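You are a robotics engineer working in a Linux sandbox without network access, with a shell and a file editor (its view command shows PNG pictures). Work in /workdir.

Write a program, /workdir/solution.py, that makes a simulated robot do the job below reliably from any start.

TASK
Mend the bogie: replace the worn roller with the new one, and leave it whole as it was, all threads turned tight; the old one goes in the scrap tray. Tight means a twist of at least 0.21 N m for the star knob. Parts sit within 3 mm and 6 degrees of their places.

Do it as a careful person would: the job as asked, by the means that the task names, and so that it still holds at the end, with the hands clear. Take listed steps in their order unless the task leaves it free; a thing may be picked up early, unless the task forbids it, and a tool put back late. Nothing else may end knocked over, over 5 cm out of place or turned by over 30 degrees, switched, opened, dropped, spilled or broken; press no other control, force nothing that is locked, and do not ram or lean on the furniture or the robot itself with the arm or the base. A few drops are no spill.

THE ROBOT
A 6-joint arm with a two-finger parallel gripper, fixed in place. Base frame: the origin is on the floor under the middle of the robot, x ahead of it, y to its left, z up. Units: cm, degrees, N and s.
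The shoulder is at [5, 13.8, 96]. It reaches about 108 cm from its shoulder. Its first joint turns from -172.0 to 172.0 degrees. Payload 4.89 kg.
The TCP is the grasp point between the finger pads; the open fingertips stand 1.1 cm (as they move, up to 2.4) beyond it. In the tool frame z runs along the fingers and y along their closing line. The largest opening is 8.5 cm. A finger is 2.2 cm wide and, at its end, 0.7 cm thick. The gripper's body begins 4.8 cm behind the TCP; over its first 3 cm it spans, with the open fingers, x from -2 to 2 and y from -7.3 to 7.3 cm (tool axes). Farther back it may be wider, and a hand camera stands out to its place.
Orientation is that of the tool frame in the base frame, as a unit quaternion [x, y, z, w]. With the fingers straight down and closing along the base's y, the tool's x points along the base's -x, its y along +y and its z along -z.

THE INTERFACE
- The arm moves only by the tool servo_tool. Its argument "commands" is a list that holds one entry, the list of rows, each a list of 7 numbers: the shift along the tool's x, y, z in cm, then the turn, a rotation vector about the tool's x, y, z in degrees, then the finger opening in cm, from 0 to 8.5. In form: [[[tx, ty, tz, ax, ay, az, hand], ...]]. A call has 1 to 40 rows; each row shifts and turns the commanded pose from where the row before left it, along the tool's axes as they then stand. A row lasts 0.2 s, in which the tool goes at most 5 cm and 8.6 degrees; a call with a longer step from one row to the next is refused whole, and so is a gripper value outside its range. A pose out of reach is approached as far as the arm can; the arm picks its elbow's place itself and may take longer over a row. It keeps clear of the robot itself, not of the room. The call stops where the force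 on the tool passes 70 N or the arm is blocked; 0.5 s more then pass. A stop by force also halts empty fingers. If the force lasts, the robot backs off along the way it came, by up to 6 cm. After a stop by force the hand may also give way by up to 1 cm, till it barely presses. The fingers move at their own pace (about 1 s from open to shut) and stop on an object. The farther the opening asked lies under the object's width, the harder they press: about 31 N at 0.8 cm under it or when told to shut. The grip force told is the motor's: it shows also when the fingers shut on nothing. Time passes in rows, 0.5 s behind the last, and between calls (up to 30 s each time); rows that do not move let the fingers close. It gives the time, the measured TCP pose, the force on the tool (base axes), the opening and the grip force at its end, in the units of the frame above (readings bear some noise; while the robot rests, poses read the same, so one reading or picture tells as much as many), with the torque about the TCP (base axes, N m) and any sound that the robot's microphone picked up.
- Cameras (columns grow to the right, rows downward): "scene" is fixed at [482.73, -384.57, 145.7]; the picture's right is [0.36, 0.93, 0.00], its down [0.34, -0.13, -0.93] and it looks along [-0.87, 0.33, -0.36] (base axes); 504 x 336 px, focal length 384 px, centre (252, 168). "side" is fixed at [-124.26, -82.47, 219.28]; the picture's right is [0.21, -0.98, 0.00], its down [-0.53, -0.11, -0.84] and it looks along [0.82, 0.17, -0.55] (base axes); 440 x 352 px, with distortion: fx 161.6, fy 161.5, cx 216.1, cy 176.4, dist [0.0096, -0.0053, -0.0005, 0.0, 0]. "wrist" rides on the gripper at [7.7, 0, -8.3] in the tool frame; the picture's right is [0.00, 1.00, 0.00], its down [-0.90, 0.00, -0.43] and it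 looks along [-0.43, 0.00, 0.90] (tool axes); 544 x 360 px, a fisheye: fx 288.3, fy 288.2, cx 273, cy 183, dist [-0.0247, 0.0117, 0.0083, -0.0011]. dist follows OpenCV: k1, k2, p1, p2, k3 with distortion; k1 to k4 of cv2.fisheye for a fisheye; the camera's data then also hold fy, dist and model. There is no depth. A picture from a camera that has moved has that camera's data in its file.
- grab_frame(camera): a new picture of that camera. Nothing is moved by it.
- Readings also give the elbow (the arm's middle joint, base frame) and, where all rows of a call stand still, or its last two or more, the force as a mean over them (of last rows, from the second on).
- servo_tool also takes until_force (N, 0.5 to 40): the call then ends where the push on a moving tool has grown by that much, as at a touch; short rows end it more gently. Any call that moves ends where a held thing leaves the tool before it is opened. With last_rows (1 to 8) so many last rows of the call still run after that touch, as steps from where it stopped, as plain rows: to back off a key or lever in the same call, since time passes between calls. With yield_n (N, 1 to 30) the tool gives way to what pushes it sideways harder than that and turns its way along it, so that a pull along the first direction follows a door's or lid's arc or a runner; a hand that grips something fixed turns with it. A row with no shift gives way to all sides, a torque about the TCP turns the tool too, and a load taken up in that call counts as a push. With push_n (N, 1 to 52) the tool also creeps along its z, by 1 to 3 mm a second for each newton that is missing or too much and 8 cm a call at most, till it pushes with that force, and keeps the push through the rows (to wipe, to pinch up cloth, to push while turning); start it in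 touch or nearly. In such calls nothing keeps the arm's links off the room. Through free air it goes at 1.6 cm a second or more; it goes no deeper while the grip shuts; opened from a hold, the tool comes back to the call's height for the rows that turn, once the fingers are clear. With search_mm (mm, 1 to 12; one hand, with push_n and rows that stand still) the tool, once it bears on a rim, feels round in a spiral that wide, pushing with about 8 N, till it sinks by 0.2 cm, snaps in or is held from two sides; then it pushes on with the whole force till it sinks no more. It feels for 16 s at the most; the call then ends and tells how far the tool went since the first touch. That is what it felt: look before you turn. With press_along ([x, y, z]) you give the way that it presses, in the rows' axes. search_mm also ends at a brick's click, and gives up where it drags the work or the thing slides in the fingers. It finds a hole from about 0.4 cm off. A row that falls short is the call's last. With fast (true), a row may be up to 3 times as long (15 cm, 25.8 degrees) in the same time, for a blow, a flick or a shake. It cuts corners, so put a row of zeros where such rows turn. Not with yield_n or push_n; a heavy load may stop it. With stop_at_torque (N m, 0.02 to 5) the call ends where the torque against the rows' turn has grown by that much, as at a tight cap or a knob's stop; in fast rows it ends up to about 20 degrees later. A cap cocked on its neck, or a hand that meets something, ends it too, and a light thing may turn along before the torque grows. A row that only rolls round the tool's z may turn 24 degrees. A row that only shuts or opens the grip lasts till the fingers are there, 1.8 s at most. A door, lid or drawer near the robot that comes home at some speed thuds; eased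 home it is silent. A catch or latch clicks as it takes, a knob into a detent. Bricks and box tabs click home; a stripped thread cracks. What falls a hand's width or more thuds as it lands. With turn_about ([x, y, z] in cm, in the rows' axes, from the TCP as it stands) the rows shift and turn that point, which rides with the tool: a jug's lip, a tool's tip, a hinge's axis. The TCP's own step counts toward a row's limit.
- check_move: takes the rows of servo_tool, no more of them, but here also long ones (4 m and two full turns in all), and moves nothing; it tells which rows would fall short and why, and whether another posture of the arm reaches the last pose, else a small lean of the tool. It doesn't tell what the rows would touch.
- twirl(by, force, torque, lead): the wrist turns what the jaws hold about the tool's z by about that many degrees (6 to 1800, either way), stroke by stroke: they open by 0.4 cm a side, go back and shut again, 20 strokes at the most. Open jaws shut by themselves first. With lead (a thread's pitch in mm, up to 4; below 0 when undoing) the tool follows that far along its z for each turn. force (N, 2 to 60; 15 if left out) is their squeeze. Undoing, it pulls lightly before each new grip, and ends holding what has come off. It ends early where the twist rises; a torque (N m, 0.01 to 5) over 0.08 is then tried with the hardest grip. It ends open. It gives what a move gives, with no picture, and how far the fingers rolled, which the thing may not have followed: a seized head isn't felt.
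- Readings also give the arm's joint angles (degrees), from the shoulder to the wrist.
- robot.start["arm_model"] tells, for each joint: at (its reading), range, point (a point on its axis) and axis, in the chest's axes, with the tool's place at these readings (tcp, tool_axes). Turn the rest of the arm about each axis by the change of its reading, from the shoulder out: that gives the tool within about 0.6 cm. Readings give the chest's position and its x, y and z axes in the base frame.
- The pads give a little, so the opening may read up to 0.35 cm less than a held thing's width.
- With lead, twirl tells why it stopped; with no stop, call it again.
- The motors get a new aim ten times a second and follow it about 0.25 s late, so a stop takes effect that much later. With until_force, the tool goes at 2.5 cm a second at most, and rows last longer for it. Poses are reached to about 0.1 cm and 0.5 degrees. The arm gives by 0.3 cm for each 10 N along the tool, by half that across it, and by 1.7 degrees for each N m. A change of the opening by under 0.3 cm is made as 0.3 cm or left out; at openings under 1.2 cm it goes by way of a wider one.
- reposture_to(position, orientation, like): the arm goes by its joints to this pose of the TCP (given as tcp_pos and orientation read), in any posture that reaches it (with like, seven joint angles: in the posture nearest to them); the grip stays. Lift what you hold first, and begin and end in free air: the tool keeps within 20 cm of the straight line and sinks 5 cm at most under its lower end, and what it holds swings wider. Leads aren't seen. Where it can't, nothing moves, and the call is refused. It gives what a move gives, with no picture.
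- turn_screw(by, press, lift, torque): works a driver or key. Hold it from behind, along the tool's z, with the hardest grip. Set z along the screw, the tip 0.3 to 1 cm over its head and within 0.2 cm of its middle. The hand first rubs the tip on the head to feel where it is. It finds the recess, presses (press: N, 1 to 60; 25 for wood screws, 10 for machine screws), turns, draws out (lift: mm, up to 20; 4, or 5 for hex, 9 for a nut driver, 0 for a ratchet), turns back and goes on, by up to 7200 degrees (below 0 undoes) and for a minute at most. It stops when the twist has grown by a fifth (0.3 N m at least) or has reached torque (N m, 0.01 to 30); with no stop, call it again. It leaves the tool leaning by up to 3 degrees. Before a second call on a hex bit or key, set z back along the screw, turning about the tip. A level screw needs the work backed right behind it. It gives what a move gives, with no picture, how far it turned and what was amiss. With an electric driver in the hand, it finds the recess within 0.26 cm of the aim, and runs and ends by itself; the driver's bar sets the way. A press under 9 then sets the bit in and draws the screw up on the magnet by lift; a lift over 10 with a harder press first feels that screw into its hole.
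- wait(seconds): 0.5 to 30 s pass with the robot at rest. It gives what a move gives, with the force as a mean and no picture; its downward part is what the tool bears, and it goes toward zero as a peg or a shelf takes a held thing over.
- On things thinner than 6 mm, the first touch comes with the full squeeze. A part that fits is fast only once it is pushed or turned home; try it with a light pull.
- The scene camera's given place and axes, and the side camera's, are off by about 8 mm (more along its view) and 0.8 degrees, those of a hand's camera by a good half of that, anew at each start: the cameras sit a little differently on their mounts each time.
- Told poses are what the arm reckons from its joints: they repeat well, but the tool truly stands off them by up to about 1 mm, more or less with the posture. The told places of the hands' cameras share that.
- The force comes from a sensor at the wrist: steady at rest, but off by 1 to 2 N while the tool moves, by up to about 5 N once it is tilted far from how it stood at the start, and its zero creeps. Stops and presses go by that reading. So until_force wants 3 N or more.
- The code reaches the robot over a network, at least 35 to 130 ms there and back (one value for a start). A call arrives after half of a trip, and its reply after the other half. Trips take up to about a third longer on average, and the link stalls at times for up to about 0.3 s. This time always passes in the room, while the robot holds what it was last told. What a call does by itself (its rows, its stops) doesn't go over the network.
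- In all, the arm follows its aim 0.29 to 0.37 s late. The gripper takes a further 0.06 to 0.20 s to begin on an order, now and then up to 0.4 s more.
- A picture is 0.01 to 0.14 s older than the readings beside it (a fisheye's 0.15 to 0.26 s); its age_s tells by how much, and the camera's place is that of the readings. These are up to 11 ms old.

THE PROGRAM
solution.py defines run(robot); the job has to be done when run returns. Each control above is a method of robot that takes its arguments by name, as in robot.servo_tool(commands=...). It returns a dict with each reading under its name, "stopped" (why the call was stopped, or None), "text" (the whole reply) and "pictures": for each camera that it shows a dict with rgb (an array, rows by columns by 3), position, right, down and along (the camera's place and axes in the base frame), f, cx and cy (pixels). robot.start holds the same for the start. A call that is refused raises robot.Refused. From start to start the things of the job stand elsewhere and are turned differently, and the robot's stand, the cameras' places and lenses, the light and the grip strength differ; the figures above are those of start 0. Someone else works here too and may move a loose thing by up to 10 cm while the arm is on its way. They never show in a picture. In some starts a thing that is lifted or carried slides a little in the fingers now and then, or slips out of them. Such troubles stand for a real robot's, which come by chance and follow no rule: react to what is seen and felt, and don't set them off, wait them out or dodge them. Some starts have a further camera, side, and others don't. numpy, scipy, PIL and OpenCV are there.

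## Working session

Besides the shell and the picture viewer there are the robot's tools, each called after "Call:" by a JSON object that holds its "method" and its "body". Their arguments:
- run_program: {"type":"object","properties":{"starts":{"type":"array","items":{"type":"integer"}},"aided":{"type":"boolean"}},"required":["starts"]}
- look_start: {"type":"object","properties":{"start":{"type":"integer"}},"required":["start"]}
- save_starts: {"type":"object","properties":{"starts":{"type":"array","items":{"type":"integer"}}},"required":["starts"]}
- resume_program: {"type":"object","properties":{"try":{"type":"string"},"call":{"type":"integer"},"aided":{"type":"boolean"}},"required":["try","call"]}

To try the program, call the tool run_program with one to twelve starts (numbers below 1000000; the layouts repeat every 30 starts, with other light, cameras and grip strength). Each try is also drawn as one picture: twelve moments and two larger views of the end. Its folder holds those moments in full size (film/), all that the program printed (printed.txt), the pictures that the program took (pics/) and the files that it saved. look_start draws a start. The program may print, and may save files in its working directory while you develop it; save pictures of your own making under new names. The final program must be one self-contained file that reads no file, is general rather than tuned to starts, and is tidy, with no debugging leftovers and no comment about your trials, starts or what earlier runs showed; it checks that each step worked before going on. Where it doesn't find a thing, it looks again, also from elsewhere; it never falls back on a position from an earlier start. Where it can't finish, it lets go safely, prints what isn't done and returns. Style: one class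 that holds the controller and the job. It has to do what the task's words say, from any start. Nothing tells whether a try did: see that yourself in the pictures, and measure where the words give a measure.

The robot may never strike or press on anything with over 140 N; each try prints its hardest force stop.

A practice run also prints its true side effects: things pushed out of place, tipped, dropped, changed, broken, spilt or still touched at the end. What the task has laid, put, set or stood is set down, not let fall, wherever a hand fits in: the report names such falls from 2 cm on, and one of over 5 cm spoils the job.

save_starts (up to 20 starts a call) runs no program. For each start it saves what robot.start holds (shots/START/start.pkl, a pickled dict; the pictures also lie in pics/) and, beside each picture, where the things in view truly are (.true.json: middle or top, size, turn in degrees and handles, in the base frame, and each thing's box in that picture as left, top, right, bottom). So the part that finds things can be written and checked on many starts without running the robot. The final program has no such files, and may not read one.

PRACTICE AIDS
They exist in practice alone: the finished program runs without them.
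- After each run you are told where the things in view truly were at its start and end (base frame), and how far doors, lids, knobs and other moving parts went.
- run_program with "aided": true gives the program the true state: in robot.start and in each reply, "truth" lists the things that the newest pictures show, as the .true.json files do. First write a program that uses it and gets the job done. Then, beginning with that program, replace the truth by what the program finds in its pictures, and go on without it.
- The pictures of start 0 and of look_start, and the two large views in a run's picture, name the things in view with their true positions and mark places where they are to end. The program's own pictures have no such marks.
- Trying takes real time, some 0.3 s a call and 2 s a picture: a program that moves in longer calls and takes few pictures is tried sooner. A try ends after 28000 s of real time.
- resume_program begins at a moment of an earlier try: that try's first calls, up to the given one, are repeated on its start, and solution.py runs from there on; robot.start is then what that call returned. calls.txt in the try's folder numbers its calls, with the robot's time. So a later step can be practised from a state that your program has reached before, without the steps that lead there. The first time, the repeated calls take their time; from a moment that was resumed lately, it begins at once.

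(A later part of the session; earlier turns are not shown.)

```bash
cd /workdir && wc -l main.py && sed -n 1,420p main.py
```

```text
1243 main.py
"""Replaces the worn roller of the bogie, guided by the wrist camera and the force sensor.

Lengths are in cm and angles in degrees. A part's place is the middle of its underside. A yaw is a
heading over the bench; the hand's yaw is the heading along which its camera looks.
"""
import cv2
import numpy as np
from scipy import ndimage
from scipy.optimize import least_squares
from scipy.spatial.transform import Rotation as Rot

UP = np.array([0.0, 0.0, 1.0])
MAT_RGB = np.array([80, 100, 78], np.float32)
BENCH_GUESS = 74.0        # refined by touch
ARM_AXIS = np.array([6.0, 0.0, 0.0])
REACH = 100.0
TRAVEL = 15.0             # height of the TCP over the bench for moving about and looking
CARRY = 9.9               # height of a held part's underside at which it clears the bogie
POST_X, STUD_TOP = 4.6, 8.2
LEAD, THREAD = 0.125, 0.8           # pitch of the knobs' thread, and the length of it that is engaged
WRIST_END = 165.0         # the last joint is used from minus this to plus this
STROKE = LEAD * WRIST_END / 180     # how far a knob travels in one stroke of the wrist
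TWIST_AIM, TWIST_LEAST = 0.31, 0.25
MAP_HALF, MAP_STEP = 110.0, 0.5

# Colour keys of edges: weights on (inside - outside). ANY takes any contrast.
ANY, LIGHT, DARK = (0, 0, 0), (1 / 3, 1 / 3, 1 / 3), (-1 / 3, -1 / 3, -1 / 3)
WHITE, STEEL, BRASS = (0.5, 0, 0.5), (0, 0.3, 0.7), (0.7, 0.3, -0.6)


def best_of(finds):
    """The one of several finds that has the highest score, which comes first in each."""
    return max(finds, key=lambda find: find[0])


def heading(yaw):
    return np.array([np.cos(np.radians(yaw)), np.sin(np.radians(yaw)), 0.0])


def bearing(vector):
    return np.degrees(np.arctan2(vector[1], vector[0]))


def wrap(angle, period=360):
    return (angle + period / 2) % period - period / 2


def spin(yaw):
    return Rot.from_euler("z", yaw, degrees=True)


def fingers_down(yaw):
    return spin(yaw) * Rot.from_quat([0, 1, 0, 0])


def clear_of_robot(place):
    """The nearest place at the same height where the arm keeps off the robot's body."""
    offset = place * [1, 1, 0] - ARM_AXIS
    radius = np.linalg.norm(offset)
    return place + offset / radius * max(np.interp(place[2], [82, 89, 93, 102, 110], [28, 32, 35, 39, 40]) - radius, 0)


def reaching_lean(place):
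    """The outward lean of the tool that a far place calls for."""
    offset = place * [1, 1, 0] - ARM_AXIS
    excess = np.linalg.norm(offset) - np.interp(place[2], [80, 86, 98, 110], [90.5, 89.5, 87, 81.5])
    return np.cross(offset, UP) / np.linalg.norm(offset) * np.clip(2.5 * excess, 0, 25)


def rest_yaw(place):
    """The yaw at which the last joint stands in the middle of its range, with the hand at place."""
    offset = (place - ARM_AXIS)[:2]
    return bearing(offset) - np.degrees(np.arcsin(13.4 / max(np.linalg.norm(offset), 20)))


def usable_yaw(yaw, place):
    rest = rest_yaw(place)
    return rest + np.clip(wrap(yaw - rest), -WRIST_END, WRIST_END)


def tip_length(gap):
    """How far the fingertips stand beyond the TCP."""
    return float(np.interp(gap, [1.5, 2.45, 3.3, 4.5, 5.5, 7, 8.5], [2.38, 2.33, 2.28, 2.12, 1.96, 1.6, 1.05]))


def box(xs, ys, zs):
    return np.array([[x, y, z] for x in xs for y in ys for z in zs], float)


def box_distance(points, place, yaw, half_size):
    """Signed distance over the bench from points to a rectangle."""
    offset = points[..., :2] - place[:2]
    beyond = np.abs(offset @ np.array([heading(yaw)[:2], heading(yaw + 90)[:2]]).T) - half_size
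    return np.linalg.norm(np.maximum(beyond, 0), axis=-1) + np.minimum(beyond.max(axis=-1), 0)


def level_grid(centre, half, step):
    """Points of a level square; x grows along the columns and y along the rows."""
    ticks = step * np.arange(-round(half / step), round(half / step) + 1)
    x, y = np.meshgrid(ticks, ticks)
    return centre + np.stack([x, y, 0 * x], axis=-1)


def ring(radius, z, count, colour=ANY, wall=0, centre=(0, 0)):
    """Edge samples round a circle: point, outward normal, colour key and wall rule.

    A sample with wall 1 counts only where its wall faces the camera, one with -1 where it faces away."""
    out = np.array([heading(angle) for angle in np.arange(count) * 360 / count])
    return np.hstack([radius * out + [*centre, z], out, np.tile([*colour, wall], (count, 1))])


def frame(length, width, z, step, colour=ANY, wall=0):
    """Edge samples round a rectangle, laid out as in ring."""
    rows = []
    for side in (-1, 1):
        rows += [[x, side * width / 2, z, 0, side, 0, *colour, wall]
                 for x in np.linspace(0.4 - length / 2, length / 2 - 0.4, int(length / step))]
        rows += [[side * length / 2, y, z, side, 0, 0, *colour, wall]
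                 for y in np.linspace(0.4 - width / 2, width / 2 - 0.4, int(1.5 * width / step))]
    return np.array(rows)


def drum(radius, bottom, top, centre=(0, 0)):
    return np.vstack([ring(radius, z, 16, centre=centre)[:, :3] for z in (bottom, top)])


def hand_solids(gap):
    """Convex pieces of the gripper, in the tool frame."""
    tip, half = tip_length(gap), gap / 2
    solids = [box((-2.2, 2.2), (-4, 4), (-8, -6.6))]
    for side in (-1, 1):
        solids.append(box((-1.2, 1.2), side * np.array([half, half + 1]), (tip + 0.1, tip - 4)))
        solids.append(np.vstack([box((-1.5, 1.5), side * np.array([half + 0.4, half + 3.2]), (tip - 4,)),
                                 box((-2, 2), side * np.array([0.8, 7]), (-7.5,))]))
    return solids


def hand_points(gap):
    """Points spread through the gripper and its camera, in the tool frame."""
    corners = np.reshape([*hand_solids(gap), box((3, 10), (-2.5, 2.5), (-10, -6.3))], (-1, 2, 2, 2, 3))
    mix = np.array([[1 - share, share] for share in np.linspace(0, 1, 4)])
    return np.einsum("ai,bj,ck,sijkd->sabcd", mix, mix, mix, corners).reshape(-1, 3)


def solid(kind, place, rot):
    """Corners of a convex solid that covers a part."""
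    (length, width), top = kind["core"], kind["height"] + 0.1
    return place + rot.apply(box((-length - 0.3, length + 0.3), (-width - 0.2, width + 0.2), (-0.4, top)) if length
                             else drum(kind["radius"] + 0.2, -0.4, top))


def lies_on_side(rot):
    return np.abs(rot.apply(UP)[..., 2]) < 0.45


def extent(kind, rot, directions):
    """A part's size along unit directions."""
    local = np.abs(rot.inv().apply(directions))
    return 2 * (local[..., :2] @ kind["core"] + kind["radius"] * np.hypot(*local.T[:2])) + kind["height"] * local[..., 2]


# What the things are like. bands: the shade seen between two distances from the core rectangle, at the
# height of the top. seat: height of the underside over the bench when mounted. grip: height of the
# fingertips over the underside. tilt: how far it may seem to have turned in the fingers and still be fitted.
# rim: the shade along its outline.
BEARING = np.vstack([ring(0.86, 3, 32, LIGHT), ring(1.29, 3, 40, DARK), ring(1.64, 3, 48, STEEL)])
KINDS = {
    "base": dict(height=1.2, core=(10, 3.8), radius=0,
                 bands=[("white", -1.2, -0.2), ("thing", -9, -0.2), ("tinted", -9, -1.5), ("mat", 0.7, 2), ("mat", 2, 4)],
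                 edges=np.vstack([frame(20, 7.6, 1.2, 1, WHITE, -1)] + [
                     ring(0.41, 1.2, 16, DARK, centre=(x, y)) for x in (-8.7, 8.7) for y in (-2.4, 2.4)])),
    "tray": dict(height=3.2, core=(8, 6), radius=0,
                 bands=[("red", -9, -0.2), ("red", -1.2, -0.2), ("mat", 0.5, 3)]),
    "post": dict(height=7.0, core=(0, 0), radius=0.5, seat=1.2),
    "knob": dict(height=1.6, core=(0, 0), radius=1.65, width=3.3, seat=7.3, grip=0.35, tilt=6, rim="knob", body=(1.48, 0.4),
                 bands=[("brass", 0.5, 0.85), ("dark", 1.05, 1.4), ("mat", 2.5, 3.2)], edges=ring(0.915, 1.6, 48, BRASS)),
    "plate": dict(height=0.8, core=(7, 1.8), radius=0, width=3.6, seat=6.5, grip=0.15, tilt=2.5, rim="grey",
                  bands=[("grey", -9, -0.1), ("grey", -0.5, -0.1), ("mat", 0.4, 1.4)],
                  edges=np.vstack([frame(14, 3.6, 0.8, 0.5, wall=-1), frame(14, 3.6, 0, 0.5, wall=1)] + [
                      ring(0.52, 0.8, 32, centre=(x, 0)) for x in (-POST_X, POST_X)])),
    "spacer": dict(height=1.1, core=(0, 0), radius=1.2, width=2.4, seat=5.3, grip=0.17, tilt=6, rim="amber",
                   bands=[("brass", 0.7, 0.95), ("brass", 0.95, 1.15), ("mat", 1.4, 1.9)],
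                   edges=np.vstack([ring(1.19, 1.1, 48), ring(1.19, 0, 48, wall=1), ring(0.66, 1.1, 32)])),
    "roller": dict(height=3.0, core=(0, 0), radius=2.75, width=5.5, seat=2.3, grip=0.5, tilt=3, rim="amber",
                   bands=[("warm", 1.9, 2.5), ("grey", 0, 1.5), ("mat", 4, 5)], edges=BEARING),
    "worn": dict(height=3.0, core=(0, 0), radius=2.75, width=5.5, seat=2.3, grip=0.5, rim="amber",
                 bands=[("brown", 1.9, 2.5), ("grey", 0, 1.5)], edges=BEARING),
}
POSTS = {"first post": -1, "second post": 1}
MAP = level_grid(np.zeros(3), MAP_HALF, MAP_STEP)
KNOB_DISCS = np.vstack([ring(0.915, 8.9, 32, BRASS, centre=(x, 0)) for x in (-POST_X, POST_X)])
STACK = [box((-7.2, 7.2), (-2, 2), (6.4, 7.4))] + [
    drum(*size, centre=(x, 0)) for x in (-POST_X, POST_X) for size in ((2.95, 2.1, 5.5), (1.85, 7.3, 9))]


def balance(rgb):
    """Scales the colours so that the green mat always looks the same."""
    rgb = rgb.astype(np.float32)
    pixels = rgb[::4, ::4].reshape(-1, 3)
    r, g, b = pixels.T
    mat = (g > 1.08 * r) & (g > 1.08 * b) & (g > 30)
    return rgb * (MAT_RGB / np.median(pixels[mat], axis=0)) if mat.sum() > 200 else rgb


def shades(rgb):
    r, g, b = np.moveaxis(rgb + 1, -1, 0)
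    mat = (g > 1.12 * r) & (g > 1.12 * b) & (g > 25)
    amber = ~mat & (g - b > 0.25 * (r - b)) & (b < 0.8 * r)
    return {"mat": mat, "thing": ~mat, "amber": amber,
            "grey": ~mat & (b > 0.6 * r),
            "tinted": ndimage.maximum_filter(~mat & ((b < 0.6 * r) | (g < 80)), 5),
            "white": ~mat & (b > 0.75 * r) & (g > 115),
            "dark": ~mat & (b > 0.6 * r) & (r < 110),
            "knob": ~mat & (r < 80) | amber & (g > 0.62 * r) & (b < 0.6 * g),
            "red": (g < 0.75 * r) & (g - b < 0.25 * (r - b)) & (r > 70),
            "warm": amber & (g < 0.96 * r) & (r > 100),
            "orange": (g < 0.86 * r) & (b < 0.82 * g) & (g > 0.4 * r) & (r > 115),
            "brass": (g < 0.97 * r) & (g > 0.5 * r) & (b < 0.66 * g) & (r > 60) | ~mat & (g > 140) & (r > b),
            "brown": (g < 0.86 * r) & (g > 0.55 * r) & (b < 0.9 * g) & (r < 135)}


def project(view, points, mount):
    """Pixels of points in a fisheye view; mount corrects the camera's told place and axes."""
    axes = np.stack([view["right"], view["down"], view["along"]], axis=1)
    q = ((points - view["position"]) @ axes - mount[:3]) @ Rot.from_rotvec(mount[3:]).as_matrix()
    radius = np.hypot(q[..., 0], q[..., 1]) + 1e-9
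    angle = np.arctan2(radius, q[..., 2])
    scale = angle * np.polyval([*view["dist"][::-1], 1], np.minimum(angle, 1.5) ** 2) / radius
    return np.stack([view["cx"] + view["f"] * scale * q[..., 0],
                     view["cy"] + view["fy"] * scale * q[..., 1]], axis=-1)


def sample(image, uv):
    uv = uv.astype(np.float32)
    return cv2.remap(image, uv[..., 0], uv[..., 1], cv2.INTER_LINEAR)


def shadow(view, solids, mount):
    """Mask of the pixels that convex solids cover, and of the picture's border."""
    mask = np.ones(view["rgb"].shape[:2], np.uint8)
    mask[5:-5, 5:-5] = 0
    for corners in solids:
        cv2.fillConvexPoly(mask, cv2.convexHull(np.round(project(view, corners, mount)).astype(np.int32)), 1)
    return mask


def visible(hidden, uv):
    height, width = hidden.shape
    return hidden[np.clip(uv[..., 1], 0, height - 1).astype(int), np.clip(uv[..., 0], 0, width - 1).astype(int)] == 0


def match(view, edges, hidden, place, rot, mount, span):
    """Pairs the visible edge samples with edges in the picture, up to span pixels away.

    Gives the paired samples, the pixels found, their normals and the count of visible samples."""
    points, out = place + rot.apply(edges[:, :3]), rot.apply(edges[:, 3:6])
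    uv = project(view, points, mount)
    tangent = project(view, points + 0.02 * np.cross(rot.apply(UP), out), mount) - uv
    normal = tangent[:, ::-1] * [1, -1] / np.linalg.norm(tangent, axis=1, keepdims=True)
    normal *= np.sign(np.sum(normal * (project(view, points + 0.02 * out, mount) - uv), axis=1))[:, None]
    seen = visible(hidden, uv) & (edges[:, 9] * np.sum(out * (view["position"] - points), axis=1) >= 0)
    edges, uv, normal = edges[seen], uv[seen], normal[seen]
    if not seen.any():
        return edges[:, :3], uv, normal, 0
    steps = np.arange(-1.5 * span - 3, 1.5 * span + 3.1, 0.5)
    lines = uv[:, None] + steps[:, None] * normal[:, None]
    sideways = normal[:, None, ::-1] * [1, -1]
    profile = sum(sample(view["rgb"], lines + k * sideways) for k in (-0.8, 0, 0.8)) / 3
    drop = -2 * ndimage.gaussian_filter1d(profile, 1.4, axis=1, order=1, mode="nearest")
    key = edges[:, None, 6:9]
    strength = np.where(key.any(axis=2), np.maximum(np.sum(drop * key, axis=2), 0),
                        np.linalg.norm(drop, axis=2) / np.sqrt(3))
    rows = np.arange(len(uv))
    shifts = level_grid(np.zeros(3), span, 0.5).reshape(-1, 3)[:, :2]
    index = np.round((shifts @ normal.T - steps[0]) * 2).astype(int)
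    merit = strength / (strength.max(axis=1, keepdims=True) + 6)
    best = index[np.argmax(merit[rows, index].mean(axis=1) - 0.002 * np.hypot(*shifts.T))]
    near = np.abs(np.arange(len(steps)) - best[:, None]) <= 4
    peak = np.clip(np.argmax(strength * near, axis=1), 1, len(steps) - 2)
    left, top, right = (strength[rows, peak + k] for k in (-1, 0, 1))
    good = (top > 3) & (top >= left) & (top >= right)
    offset = steps[peak] + 0.25 * (right - left) / np.maximum(2 * top - left - right, 1e-6)
    return edges[good, :3], (uv + offset[:, None] * normal)[good], normal[good], len(uv)


def fit(sights, place, rot, slack, mount, mount_slack=(0,) * 6, span=6):
    """Fits a thing's pose, and the camera's mount if that is given slack, to its edges.

    sights holds (view, edge samples, hidden pixels). slack says how far the thing may shift and turn
    along its own axes. Gives place, turn, mount and the share of the visible samples that fit."""
    scale = np.concatenate([slack, mount_slack])
    free = scale > 0

    def unpack(values):
        change = np.zeros(12)
        change[free] = values * scale[free]
        return place + rot.apply(change[:3]), rot * Rot.from_rotvec(change[3:6], degrees=True), mount + change[6:]

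    def misfit(values):
        at, turn, camera = unpack(values)
        return np.concatenate([np.sum((project(sight[0], at + turn.apply(local), camera) - uv) * normal, axis=1)
                               for sight, (local, uv, normal, _) in zip(sights, pairs) if len(local)])

    def cost(values):
        error = misfit(values)
        return np.concatenate([np.sign(error) * np.sqrt(np.log1p((error / soft) ** 2)), values])

    values = np.zeros(free.sum())
    for reach, soft in ((span, 3.0), (3, 1.0), (1, 0.6)):
        pairs = [match(*sight, *unpack(values), reach) for sight in sights]
        if sum(len(pair[0]) for pair in pairs) < 12:
            return place, rot, mount, 0.0
        values = least_squares(cost, values, method="lm", xtol=1e-4, ftol=1e-4).x
    return *unpack(values), np.sum(np.abs(misfit(values)) < 1) / sum(pair[3] for pair in pairs)


def outline_score(sights, kind, middles, rots, mount, probe):
    """How well a part's outline parts its shade from the surroundings, for each of many poses.

    sights holds (view, image of the shade, hidden pixels); probe is how far to either side it is tested."""
    (length, width), half = kind["core"], kind["height"] / 2
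    radius, hub = kind.get("body", (kind["radius"], 0))
    rim = np.vstack([frame(2 * length, 2 * width, z, 1.7) if length else ring(radius, z, 16) for z in (hub - half, half)])
    axes = np.swapaxes(rots.as_matrix(), 1, 2)
    points, wall, face = middles[:, None] + rim[:, :3] @ axes, rim[:, 3:6] @ axes, np.sign(rim[:, :3]) * UP @ axes
    total = count = 0
    for view, shade, hidden in sights:
        to_wall, to_face = (np.sum(normal * (view["position"] - points), axis=-1, keepdims=True) for normal in (wall, face))
        out = (wall * np.abs(to_face) + face * np.abs(to_wall)) / np.hypot(to_wall, to_face)
        inner, outer = (project(view, points + side * probe * out, mount) for side in (-1, 1))
        seen = (to_wall * to_face < 0)[..., 0] & visible(hidden, inner) & visible(hidden, outer)
        total = total + np.sum(seen * (sample(shade, inner) - sample(shade, outer)), axis=1)
        count = count + seen.sum(axis=1)
    return total / np.maximum(count, 0.3 * len(rim) * len(sights))


class Mender:
    """The controller and the job."""

    def __init__(self, robot):
        self.robot = robot
        self.state = robot.start
        self.opening = 8.5
        self.mount = np.zeros(6)
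        self.bench = BENCH_GUESS
        self.mat = None      # map of the bare bench
        self.things = {}     # name: kind, place, yaw and, for the bogie's parts, post and whether mounted
        self.held = None     # name of the part in the fingers
        self.hold = None     # how it lies there

    # ---- Readings ----

    @property
    def tcp(self):
        return np.array(self.state["tcp_pos"], float)

    @property
    def rot(self):
        return Rot.from_quat(self.state["orientation"])

    @property
    def yaw(self):
        """The hand's yaw, counted on through the range of the last joint."""
        joints = self.state["joint angles"]
        rough = joints[0] - joints[-1]
        return rough + wrap(bearing(self.rot.apply([0, 1, 0])) - 90 - rough)

    @property
    def lean(self):
        return (self.rot * fingers_down(self.yaw).inv()).as_rotvec(degrees=True)

    # ---- Moving ----

    def servo(self, rows, opening=None, **options):
        """Runs rows of shift and turn, after setting the fingers. Gives why it stopped, if it did."""
        if opening is not None and opening != self.opening:
            self.opening = opening
            rows = [np.zeros(6), *rows]
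        commands = [[[*map(float, row), float(self.opening)] for row in rows]]
        self.state = self.robot.servo_tool(commands=commands, **options)
        if self.held and self.state["gripper_force"] < 5:
            self.part_with()
            raise RuntimeError("it slipped out of the fingers")
        return self.state["stopped"]

    def grip(self, opening):
        self.opening = opening
        self.servo([np.zeros(6)])

    def go(self, place, yaw=None, lean=None, opening=None, still=0, level=0.0):
        """Moves through free air: up to a level if it is lower, across, and down to the place."""
        yaw = self.yaw if yaw is None else yaw
        start, end = (np.array([*point[:2], max(point[2], level)]) for point in (self.tcp, place))
        stops = [[*self.tcp, self.yaw, *self.lean], [*start, self.yaw, *self.lean]]
        stops += [[*point, yaw, *(reaching_lean(point) if lean is None else lean)] for point in (end, place)]
        rows, at, rot = [], self.tcp, self.rot
        for first, last in zip(stops, stops[1:]):
            change = np.abs(np.subtract(last, first))
            count = int(np.ceil(max(np.linalg.norm(change[:3]) / 5, change[3:].sum() / 24)))
            if rows and count:
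                rows.append(np.zeros(6))
            for pose in np.linspace(first, last, count + 1)[1:]:
                to, then = clear_of_robot(pose[:3]), Rot.from_rotvec(pose[4:], degrees=True) * fingers_down(pose[3])
                rows.append([*rot.inv().apply(to - at), *(rot.inv() * then).as_rotvec(degrees=True)])
                at, rot = to, then
        stopped = self.servo(rows + [np.zeros(6)] * (still or not rows), opening, fast=True)
        if np.linalg.norm(at - self.tcp) > 1.0:
            raise RuntimeError(f"the hand did not get where it was sent ({stopped})")

    def feel(self, z, step, force=5, over=None):
        """Moves straight up or down to a height, exactly over a place if one is given.

        True if it met something on the way."""
        into_tool = self.rot.inv().apply
        rows = [] if over is None else [[*into_tool((over - self.tcp) * [1, 1, 0]), 0, 0, 0]]
        count = int(np.clip(np.ceil(abs(z - self.tcp[2]) / step), 1, 38))
        rows += [[*into_tool(UP * (z - self.tcp[2]) / count), 0, 0, 0]] * count
        return bool(self.servo(rows, until_force=force))

    def twist(self, angle, step, opening=None, **options):
```

```bash
cd /workdir && sed -n 420,830p main.py
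```

```text
    def twist(self, angle, step, opening=None, **options):
        """Turns about the tool's axis, following the thread; a positive angle screws in."""
        count = int(np.ceil(abs(angle) / step))
        return self.servo([[0, 0, LEAD * angle / 360 / count, 0, 0, angle / count]] * count, opening, **options)

    def rise(self):
        if self.tcp[2] < self.bench + TRAVEL - 0.5:
            self.go(np.array([*self.tcp[:2], self.bench + TRAVEL]))

    def travel(self, place, yaw, height=TRAVEL, opening=None):
        """Brings the hand to a height over a place, by a way that clears the bogie, ready for a picture."""
        if not self.held:
            self.rise()
        place = np.array([*place[:2], self.bench + height])
        level = self.bench + CARRY + (self.hold["offset"][2] if self.held else 2.5)
        self.go(place, usable_yaw(yaw, place), opening=opening, still=2, level=level)

    # ---- Seeing ----

    def kind(self, name):
        return KINDS[self.things[name]["kind"]]

    def pose(self, name):
        thing = self.things[name]
        return (self.seat(name), spin(self.things["base"]["yaw"])) if thing["mounted"] else (thing["place"], spin(thing["yaw"]))

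    def look(self):
        view = dict(self.robot.grab_frame(camera="wrist")["pictures"]["wrist"])
        view["rgb"] = balance(view["rgb"])
        view["hand"] = [self.tcp + self.rot.apply(piece) for piece in hand_solids(self.state["finger_gap"])]
        view["load"] = [solid(self.kind(self.held), *self.held_pose())] if self.held else []
        return view

    def hidden(self, view, solids=()):
        return shadow(view, [*view["hand"], *view["load"], *solids], self.mount)

    def shades_at(self, view, points):
        """The shades seen at points, and which of the points are in view."""
        uv = project(view, points, self.mount)
        seen = visible(self.hidden(view), uv)
        return {name: shade & seen for name, shade in shades(sample(view["rgb"], uv)).items()}, seen

    def spot(self, view, name, near, half):
        """Finds the best likeness of a thing standing on the bench. Gives score, place and yaw."""
        kind = self.kind(name)
        length, width = kind["core"]
        step = 0.4 if half > 40 or width > 3 else 0.25 if length else 0.1
        points = level_grid(np.array([*near[:2], self.bench + kind["height"]]), half + length, step)
        shade, seen = self.shades_at(view, points)
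        prior = -0.001 * np.linalg.norm((points - near)[..., :2], axis=-1) * (half <= 40)
        prior[np.linalg.norm((points - ARM_AXIS)[..., :2], axis=-1) > REACH] = -1
        for other, thing in self.things.items():
            if other not in (name, "tray") and self.on_bench(other) and (other == "base" or not length):
                prior[box_distance(points, thing["place"], thing["yaw"], self.kind(other)["core"]) < 1] = -1
        stencil = level_grid(np.zeros(3), np.hypot(length, width) + max(band[2] for band in kind["bands"]), step)
        best = (0.0, near, 0.0)
        for yaw in range(0, 180, 10 if half > 40 else 5) if length else [0]:
            distance = box_distance(stencil, np.zeros(3), yaw, kind["core"])
            score = 1.0
            for colour, inner, outer in kind["bands"]:
                band = ((distance >= inner) & (distance <= outer)).astype(np.float32)
                alike, in_view = (cv2.filter2D(layer.astype(np.float32), -1, band / band.sum(),
                                               borderType=cv2.BORDER_CONSTANT) for layer in (shade[colour], seen))
                score = score * np.maximum(alike, 0) / (0.3 + 0.7 * in_view)
            score = score ** (1 / len(kind["bands"])) + prior
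            at = np.unravel_index(np.argmax(score), score.shape)
            if score[at] > best[0]:
                best = (float(score[at]), points[at] - kind["height"] * UP, yaw)
        return best

    def sight(self, view, name, half=14):
        """Updates a thing's place on the bench from a view. True if it is seen there."""
        thing, kind = self.things[name], self.kind(name)
        score, place, yaw = self.spot(view, name, thing["place"], half)
        if score < 0.72:
            return False
        yaw = thing["yaw"] + wrap(yaw - thing["yaw"], 180) if kind["core"][0] else thing["yaw"]
        if "edges" in kind:
            stack = [place + spin(yaw).apply(piece) for piece in STACK] if name == "base" else []
            place, rot, _, share = fit([(view, kind["edges"], self.hidden(view, stack))], place, spin(yaw),
                                       [1, 1, 0, 0, 0, 4 * bool(kind["core"][0])], self.mount)
            if share < 0.4:
                return False
            yaw += wrap(bearing(rot.apply([1, 0, 0])) - yaw)
        thing.update(place=place, yaw=yaw)
        return True

    def locate(self, name):
        """Finds a part from right above it. True if it lies flat on the bench about where it did."""
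        thing, kind = self.things[name], self.kind(name)
        for turn in (0, 0, 50):
            expected = thing["place"]
            self.travel(expected, self.grasp(name, *self.flat_pose(name))[0] + turn, opening=kind["width"] + 1.7)
            if self.sight(self.look(), name) and np.linalg.norm(thing["place"] - expected) < 2:
                return True
        return False

    def sights_round(self, name, centre, height):
        """Looks at a place from three sides. Gives the sights that outline_score takes."""
        sights = []
        for turn in (-100, 0, 100) if self.yaw < rest_yaw(centre) else (100, 0, -100):
            yaw = bearing(centre) + turn
            self.travel(centre - 0.4 * height * heading(yaw), yaw, height, 8.5)
            view = self.look()
            self.map_mat(view)
            sights.append(self.outline_sight(name, view))
        return sights

    def outline_sight(self, name, view):
        """A view, its image of a part's rim shade, and its pixels where a known thing could pass for the part."""
        rim = self.kind(name)["rim"]
        alike = [solid(self.kind(other), *self.pose(other)) for other in self.things if other != name
                 and (self.kind(other).get("rim") == rim or self.on_bench(other) and self.kind(other)["radius"])]
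        return view, cv2.GaussianBlur(shades(view["rgb"])[rim].astype(np.float32), (0, 0), 0.8), self.hidden(view, alike)

    def blobs(self, name, sights, centre):
        """The likeliest resting places that show a part's shade from all sides and hold nothing known."""
        kind, step = self.kind(name), 0.5
        columns = level_grid(np.array([*centre[:2], self.bench]), 45, step)
        points = np.vstack([columns + z * UP for z in np.arange(0.4, 10, step)])
        alike = count = 0
        for view, shade, hidden in sights:
            uv = project(view, points, self.mount)
            seen = visible(hidden, uv)
            alike, count = alike + seen * sample(shade, uv), count + seen
        hull = (alike / np.maximum(count, 2.2)) ** 3
        shown = points[hull > 0]
        room, height = self.room(shown, name, *POSTS), shown[:, 2] - self.bench
        hull[hull > 0] *= ((room > 0.3) & (np.minimum(room, height) < kind["width"] / 2 + 0.8)
                           & (self.mat_room(shown, filled=True) > np.minimum(1.5 * (height - 1.5), 5))
                           & (np.linalg.norm((shown - ARM_AXIS)[:, :2], axis=1) < REACH))
        hull = ndimage.gaussian_filter(hull.reshape(-1, *columns.shape[:2]), kind["width"] / step / 3, mode="constant").ravel()
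        points, blobs = points.reshape(-1, 3), []
        for _ in range(4):
            blobs.append(points[np.argmax(hull)])
            hull[np.linalg.norm(points - blobs[-1], axis=1) < 1.5 * kind["width"]] = 0
        return blobs

    def fit_face(self, name, views, middle, rot):
        """Fits a part that shows a face to the sky. Gives how well it fits, its middle and its turn."""
        kind, fits = self.kind(name), []
        half = kind["height"] / 2 * UP
        rot = rot if rot.apply(UP)[2] > 0 else rot * fingers_down(0)
        sights = [(view, kind["edges"], self.hidden(view)) for view in views]
        for start in (rot, spin(bearing(rot.apply([1, 0, 0])))):
            for sink in (0, 0.35):
                place, turn = middle + rot.apply(half) - sink * UP - start.apply(2 * half), start
                for span in (5, 2):
                    place, turn, _, share = fit(sights, place, turn, [0.5, 0.5, 0.5, 15, 15, 3 * bool(kind["core"][0])],
                                                self.mount, span=span)
                fits.append((share, place + turn.apply(half), turn))
        share, middle, rot = best_of(fits)
        face, likeness = level_grid(half, 8, 0.2).reshape(-1, 3), 1.0
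        distance = box_distance(face, np.zeros(3), 0, kind["core"])
        for colour, inner, outer in kind["bands"][:2]:
            band = middle + rot.apply(face[(distance >= inner) & (distance <= outer)])[None]
            found = [self.shades_at(view, band) for view in views]
            likeness *= sum(shade[colour].sum() for shade, _ in found) / (sum(seen.sum() for _, seen in found) + 1)
        return np.sqrt(share * np.sqrt(likeness)), middle, rot

    def fit_outline(self, name, sights, guess, on_side):
        """Fits a part's outline near a guess by a narrowing random search. Gives score, middle and turn."""
        kind, rng = self.kind(name), np.random.default_rng(0)
        size = kind["core"][0] + kind["radius"]
        middles, rots = guess + rng.normal(0, 0.3 * size, (3000, 3)), Rot.random(3000, rng)
        for spread in np.geomspace(0.4, 0.025, 12) * np.sqrt(size):
            scores = outline_score(sights, kind, middles, rots, self.mount, np.clip(1.5 * spread, 0.18, 0.5))
            scores[(self.room(middles, name, *POSTS) < 0.2) | (lies_on_side(rots) != on_side)] = -1
            best = np.argsort(-scores)[:30]
            score, middle, rot = scores[best].mean(), middles[best[0]], rots[best[0]]
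            parents = np.repeat(best, 20)
            middles = middles[parents] + rng.normal(0, spread / 2, (len(parents), 3))
            rots = Rot.from_rotvec(rng.normal(0, spread / size, (len(parents), 3))) * rots[parents]
        if on_side:
            return 0.7 * score, middle, rot
        quality, middle, rot = self.fit_face(name, [sight[0] for sight in sights], middle, rot)
        return quality * score, middle, rot

    def best_pose(self, name, sights, guesses):
        """The likeliest pose of a part, on its post or near one of the guesses. Gives score, middle and turn."""
        middle, rot = self.seated_pose(name)
        quality, found, rot = self.fit_face(name, [sight[0] for sight in sights], middle, rot)
        finds = [self.fit_outline(name, sights, guess, on_side) for guess in guesses for on_side in (False, True)]
        return best_of([*finds, (quality - 0.15 - np.linalg.norm((found - middle)[:2]) / 5, found, rot)])

    def search(self, name):
        """Looks for a part wherever and however it lies. Gives the best likeness: score, middle and turn."""
        last, finds = self.things[name]["place"], []
        stations = [(last, 18), (last, 34), (self.seat(name), 18)] + [(62 * heading(turn), 34) for turn in (45, 75, 105)]
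        for centre, height in stations:
            sights = self.sights_round(name, centre, height)
            score, middle, rot = self.best_pose(name, sights, self.blobs(name, sights, centre))
            if score > 0.3 and (height > 18 or np.linalg.norm((middle - centre)[:2]) > 6):
                score, middle, rot = self.best_pose(name, self.sights_round(name, middle, 18), [middle])
            finds.append((score, middle, rot))
            if score > 0.5:
                break
        return best_of(finds)

    def track_base(self, view):
        """Refits the base, which stands loose. True if it is about where it was."""
        base = self.things["base"]
        place, rot = base["place"], spin(base["yaw"])
        hidden = self.hidden(view, [place + rot.apply(piece) for piece in STACK])
        place, rot, _, share = fit([(view, KINDS["base"]["edges"], hidden)], place, rot,
                                   [1, 1, 0, 0, 0, 3], self.mount, span=8)
        if share < 0.6:
            return False
        base.update(place=place, yaw=base["yaw"] + wrap(bearing(rot.apply([1, 0, 0])) - base["yaw"]))
        return True

    def work_yaw(self, name):
        """The hand's yaw over a part's seat: along the bogie, with the camera over one of its ends."""
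        return usable_yaw(self.things["base"]["yaw"] + 180 * (self.things[name]["end"] > 0), self.seat(name))

    def hover(self, name, height, opening=None):
        """Brings the hand over a part's seat, refits the base and gives the view from there."""
        for _ in range(4):
            seat, yaw = self.seat(name), self.work_yaw(name)
            if np.linalg.norm((seat - self.tcp)[:2]) > 1 or abs(yaw - self.yaw) > 20:
                self.travel(seat, yaw, height, opening)
            else:
                self.go(np.array([*seat[:2], self.bench + height]), yaw, opening=opening, still=2)
            view = self.look()
            if not self.track_base(view):
                self.find("base")
            elif np.linalg.norm(self.seat(name) - seat) < 0.6:
                return view
        raise RuntimeError("the bogie can't be made out")

    def find(self, name):
        """Finds the bogie or the tray again from high above. Gives the view that shows it."""
        centre = self.things[name]["place"]
        outward = bearing(centre)
        for turn, height in ((0, 16 if self.held else 27), (60, 27), (-60, 27), (0, 36)):
            self.travel(centre - 4 * heading(outward), outward + turn, height)
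            view = self.look()
            if self.sight(view, name, 20):
                return view
        raise RuntimeError(f"the {name} is nowhere to be seen")

    def seat(self, name):
        base = self.things["base"]
        return base["place"] + self.things[name]["post"] * POST_X * heading(base["yaw"]) + self.kind(name)["seat"] * UP

    # ---- Getting to know the bench ----

    def survey(self):
        """Looks round from above until the bogie, the new roller and the tray are found."""
        wanted = {"base": "base", "tray": "tray", "new roller": "roller"}
        self.things = {name: dict(kind=kind, place=None, yaw=0.0, mounted=False) for name, kind in wanted.items()}
        best = dict.fromkeys(wanted, (0.0, None, 0.0))
        self.mat = False
        self.go(np.array([*self.tcp[:2], max(self.tcp[2], self.bench + 34)]), opening=8.5)
        first = (38, 64, 90) if bearing(self.tcp) < 64 else (90, 64, 38)
        stations = [(54, turn) for turn in first] + [(68, turn) for turn in (105, 80, 55, 30)]
        stations += [(42, turn) for turn in (10, 40, 70, 100, 130)]
        for count, (radius, turn) in enumerate(stations, 1):
            self.travel(radius * heading(turn), turn, 36)
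            view = self.look()
            self.map_mat(view)
            for name in wanted:
                best[name] = best_of([best[name], self.spot(view, name, (radius + 12) * heading(turn), 45)])
            if count >= len(first) and min(find[0] for find in best.values()) > 0.78:
                break
        for name, (score, place, yaw) in best.items():
            if score < 0.65:
                raise RuntimeError(f"the {name} is nowhere to be seen")
            self.things[name].update(place=place, yaw=yaw)
            kind = self.kind(name)
            self.mat |= box_distance(MAP, place, yaw, kind["core"]) < kind["radius"] + 3

    def map_mat(self, view):
        self.mat |= ndimage.median_filter(self.shades_at(view, MAP + self.bench * UP)[0]["mat"], 3)

    def on_bench(self, name):
        return name != self.held and self.things[name]["place"] is not None and not self.things[name]["mounted"]

    def mat_room(self, points, filled=False):
        """Signed distance from points to where the mat ends or something unknown stands on it."""
        mat = ndimage.binary_fill_holes(self.mat) if filled else self.mat
        distance = MAP_STEP * (ndimage.distance_transform_edt(mat) - ndimage.distance_transform_edt(~mat))
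        return ndimage.map_coordinates(distance, (np.moveaxis(points[..., 1::-1], -1, 0) + MAP_HALF) / MAP_STEP, order=1)

    def room(self, points, *ignore):
        """Signed distance from points to the nearest known thing."""
        room = np.inf
        for name in self.things:
            if name not in (self.held, *ignore):
                kind, (place, rot) = self.kind(name), self.pose(name)
                across = box_distance(points, place, bearing(rot.apply([1, 0, 0])), kind["core"]) - kind["radius"]
                beyond = np.abs(points[..., 2] - place[2] - kind["height"] / 2) - kind["height"] / 2
                room = np.minimum(room, np.maximum(np.abs(across) - 0.3 if name == "tray" else across, beyond))
        return room

    def elbow_room(self, points, name):
        """Signed distance from points to all but one part; what is unknown is taken to slope back."""
        return np.minimum(self.room(points, name), self.mat_room(points) + 0.4 * (points[..., 2] - self.bench))

    def clearance(self, points):
        """Distance over the bench from points to what a part had better not be set down by."""
        room = self.mat_room(points)
        for name, thing in self.things.items():
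            if self.on_bench(name):
                kind = self.kind(name)
                distance = box_distance(points, thing["place"], thing["yaw"], kind["core"]) - kind["radius"]
                room = np.minimum(room, distance + (0 if name in ("base", "tray") else 3.5))
        return room

    def free_place(self, yaw=0.0, half_length=0.0):
        """A roomy place near the bogie for something of that half length."""
        base = self.things["base"]["place"]
        points = level_grid(base, 45, 1.0)
        room = np.min([self.clearance(points + side * half_length * heading(yaw)) for side in (-1, 0, 1)], axis=0)
        radius = np.linalg.norm(points[..., :2], axis=-1)
        cost = (np.linalg.norm(points - base, axis=-1) + 8 * np.maximum(10 - room, 0)
                + 3 * np.maximum(np.abs(radius - 64) - 17, 0))
        at = np.unravel_index(np.argmin(cost), cost.shape)
        if room[at] < 6:
            raise RuntimeError("there is no room on the bench")
        return points[at]

    def over_free_place(self, yaw, half_length=0.0):
        """Brings the hand over a free place and sees that it is bare."""
        for _ in range(5):
            place = self.free_place(yaw, half_length)
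            self.travel(place - 3 * heading(yaw), yaw)
            points = level_grid(place, half_length + 4, 0.25)
            shade, _ = self.shades_at(self.look(), points)
            taken = ndimage.binary_opening(shade["thing"], iterations=2)
            taken &= box_distance(points, place, yaw, (half_length, 0)) < 4
            if not taken.any():
                return place
            cells = np.round((points[taken][:, 1::-1] + MAP_HALF) / MAP_STEP).astype(int)
            self.mat[tuple(cells.T)] = False
        raise RuntimeError("there is no bare place on the bench")

    def touch_bench(self):
        place = self.over_free_place(self.yaw)
        tip = tip_length(2.4)
        self.go(place + (tip + 4) * UP, opening=2.4)
        if not self.feel(self.bench + tip - 4, 0.3):
            raise RuntimeError("the bench is not where it seemed to be")
        self.go(self.tcp + 0.5 * UP)
        self.feel(self.tcp[2] - 1.5, 0.1, 4)
        self.bench = self.tcp[2] - tip
        for thing in self.things.values():
            thing["place"][2] = self.bench

    def calibrate(self):
        """Fits the camera's mount and the bogie's pose to views from four sides; finds the worn end."""
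        base = self.things["base"]
        for _ in range(3):
            views = []
            turns = [(135, 24), (45, 18), (-45, 18), (-135, 24)]
            for turn, height in turns if self.yaw > rest_yaw(base["place"]) else turns[::-1]:
                yaw = rest_yaw(base["place"]) + turn
                aside = heading(yaw + 90)
                self.travel(base["place"] - 5 * np.sign(aside @ base["place"]) * aside, yaw, height, 8.5)
                views.append(self.look())
                if len(views) == 1 and not self.sight(views[0], "base", 12):
                    break
            else:
                place, rot, mount = base["place"], spin(base["yaw"]), np.zeros(6)
                for span in (12, 3):
                    stack = [place + rot.apply(piece) for piece in STACK]
                    sights = [(view, KNOB_DISCS, shadow(view, view["hand"], mount)) for view in views]
                    sights += [(view, KINDS["base"]["edges"], shadow(view, view["hand"] + stack, mount))
                               for view in views]
                    place, rot, mount, share = fit(sights, place, rot, [2, 2, 0, 0, 0, 5], mount,
                                                   [0.5, 0.5, 0.5, 0.01, 0.01, 0.01], span)
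                if share > 0.92:
                    self.mount = mount
                    base.update(place=place, yaw=bearing(rot.apply([1, 0, 0])))
                    return self.find_worn_end(views)
            self.find("base")
        raise RuntimeError("the bogie can't be measured")

    def find_worn_end(self, views):
        """Turns the base's yaw so that it points to the roller that isn't orange."""
        base = self.things["base"]
        orange = []
        for side in (1, -1):
            tread = base["place"] + side * POST_X * heading(base["yaw"]) + ring(2.5, 5, 60)[None, :, :3]
            orange.append(np.mean([self.shades_at(view, tread)[0]["orange"].mean() for view in views]))
        if max(orange) < 0.1 or min(orange) > 0.5 * max(orange):
            raise RuntimeError("the worn roller can't be told from the good one")
        if orange[0] > orange[1]:
            base["yaw"] += 180
        near_end = 1 if abs(wrap(base["yaw"] - rest_yaw(base["place"]))) > 90 else -1
        parts = [("first knob", "knob", -1), ("second knob", "knob", 1), ("plate", "plate", 0),
                 ("other spacer", "spacer", -1), ("spacer", "spacer", 1),
                 ("good roller", "roller", -1), ("worn roller", "worn", 1)]
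        for name, kind, post in parts + [(name, "post", post) for name, post in POSTS.items()]:
            self.things[name] = dict(kind=kind, place=None, yaw=0.0, post=post, end=post or near_end,
                                     mounted=True, astray=False, raised=0.0)
        self.things["new roller"].update(post=1, end=1, astray=False)

    # ---- Holding ----

    def held_pose(self):
        return self.tcp + self.rot.apply(self.hold["offset"]), self.rot * self.hold["turn"]

    def fit_held(self, view, offset, turn):
        """Fits the held part, starting from a pose in the tool frame.

        Gives its top and its turn in that frame, and the share of its edges that fit."""
        kind = self.kind(self.held)
        sights = [(view, kind["edges"], shadow(view, view["hand"], self.mount))]
        place, rot = self.tcp + self.rot.apply(offset), self.rot * turn
        for _ in range(2):
```

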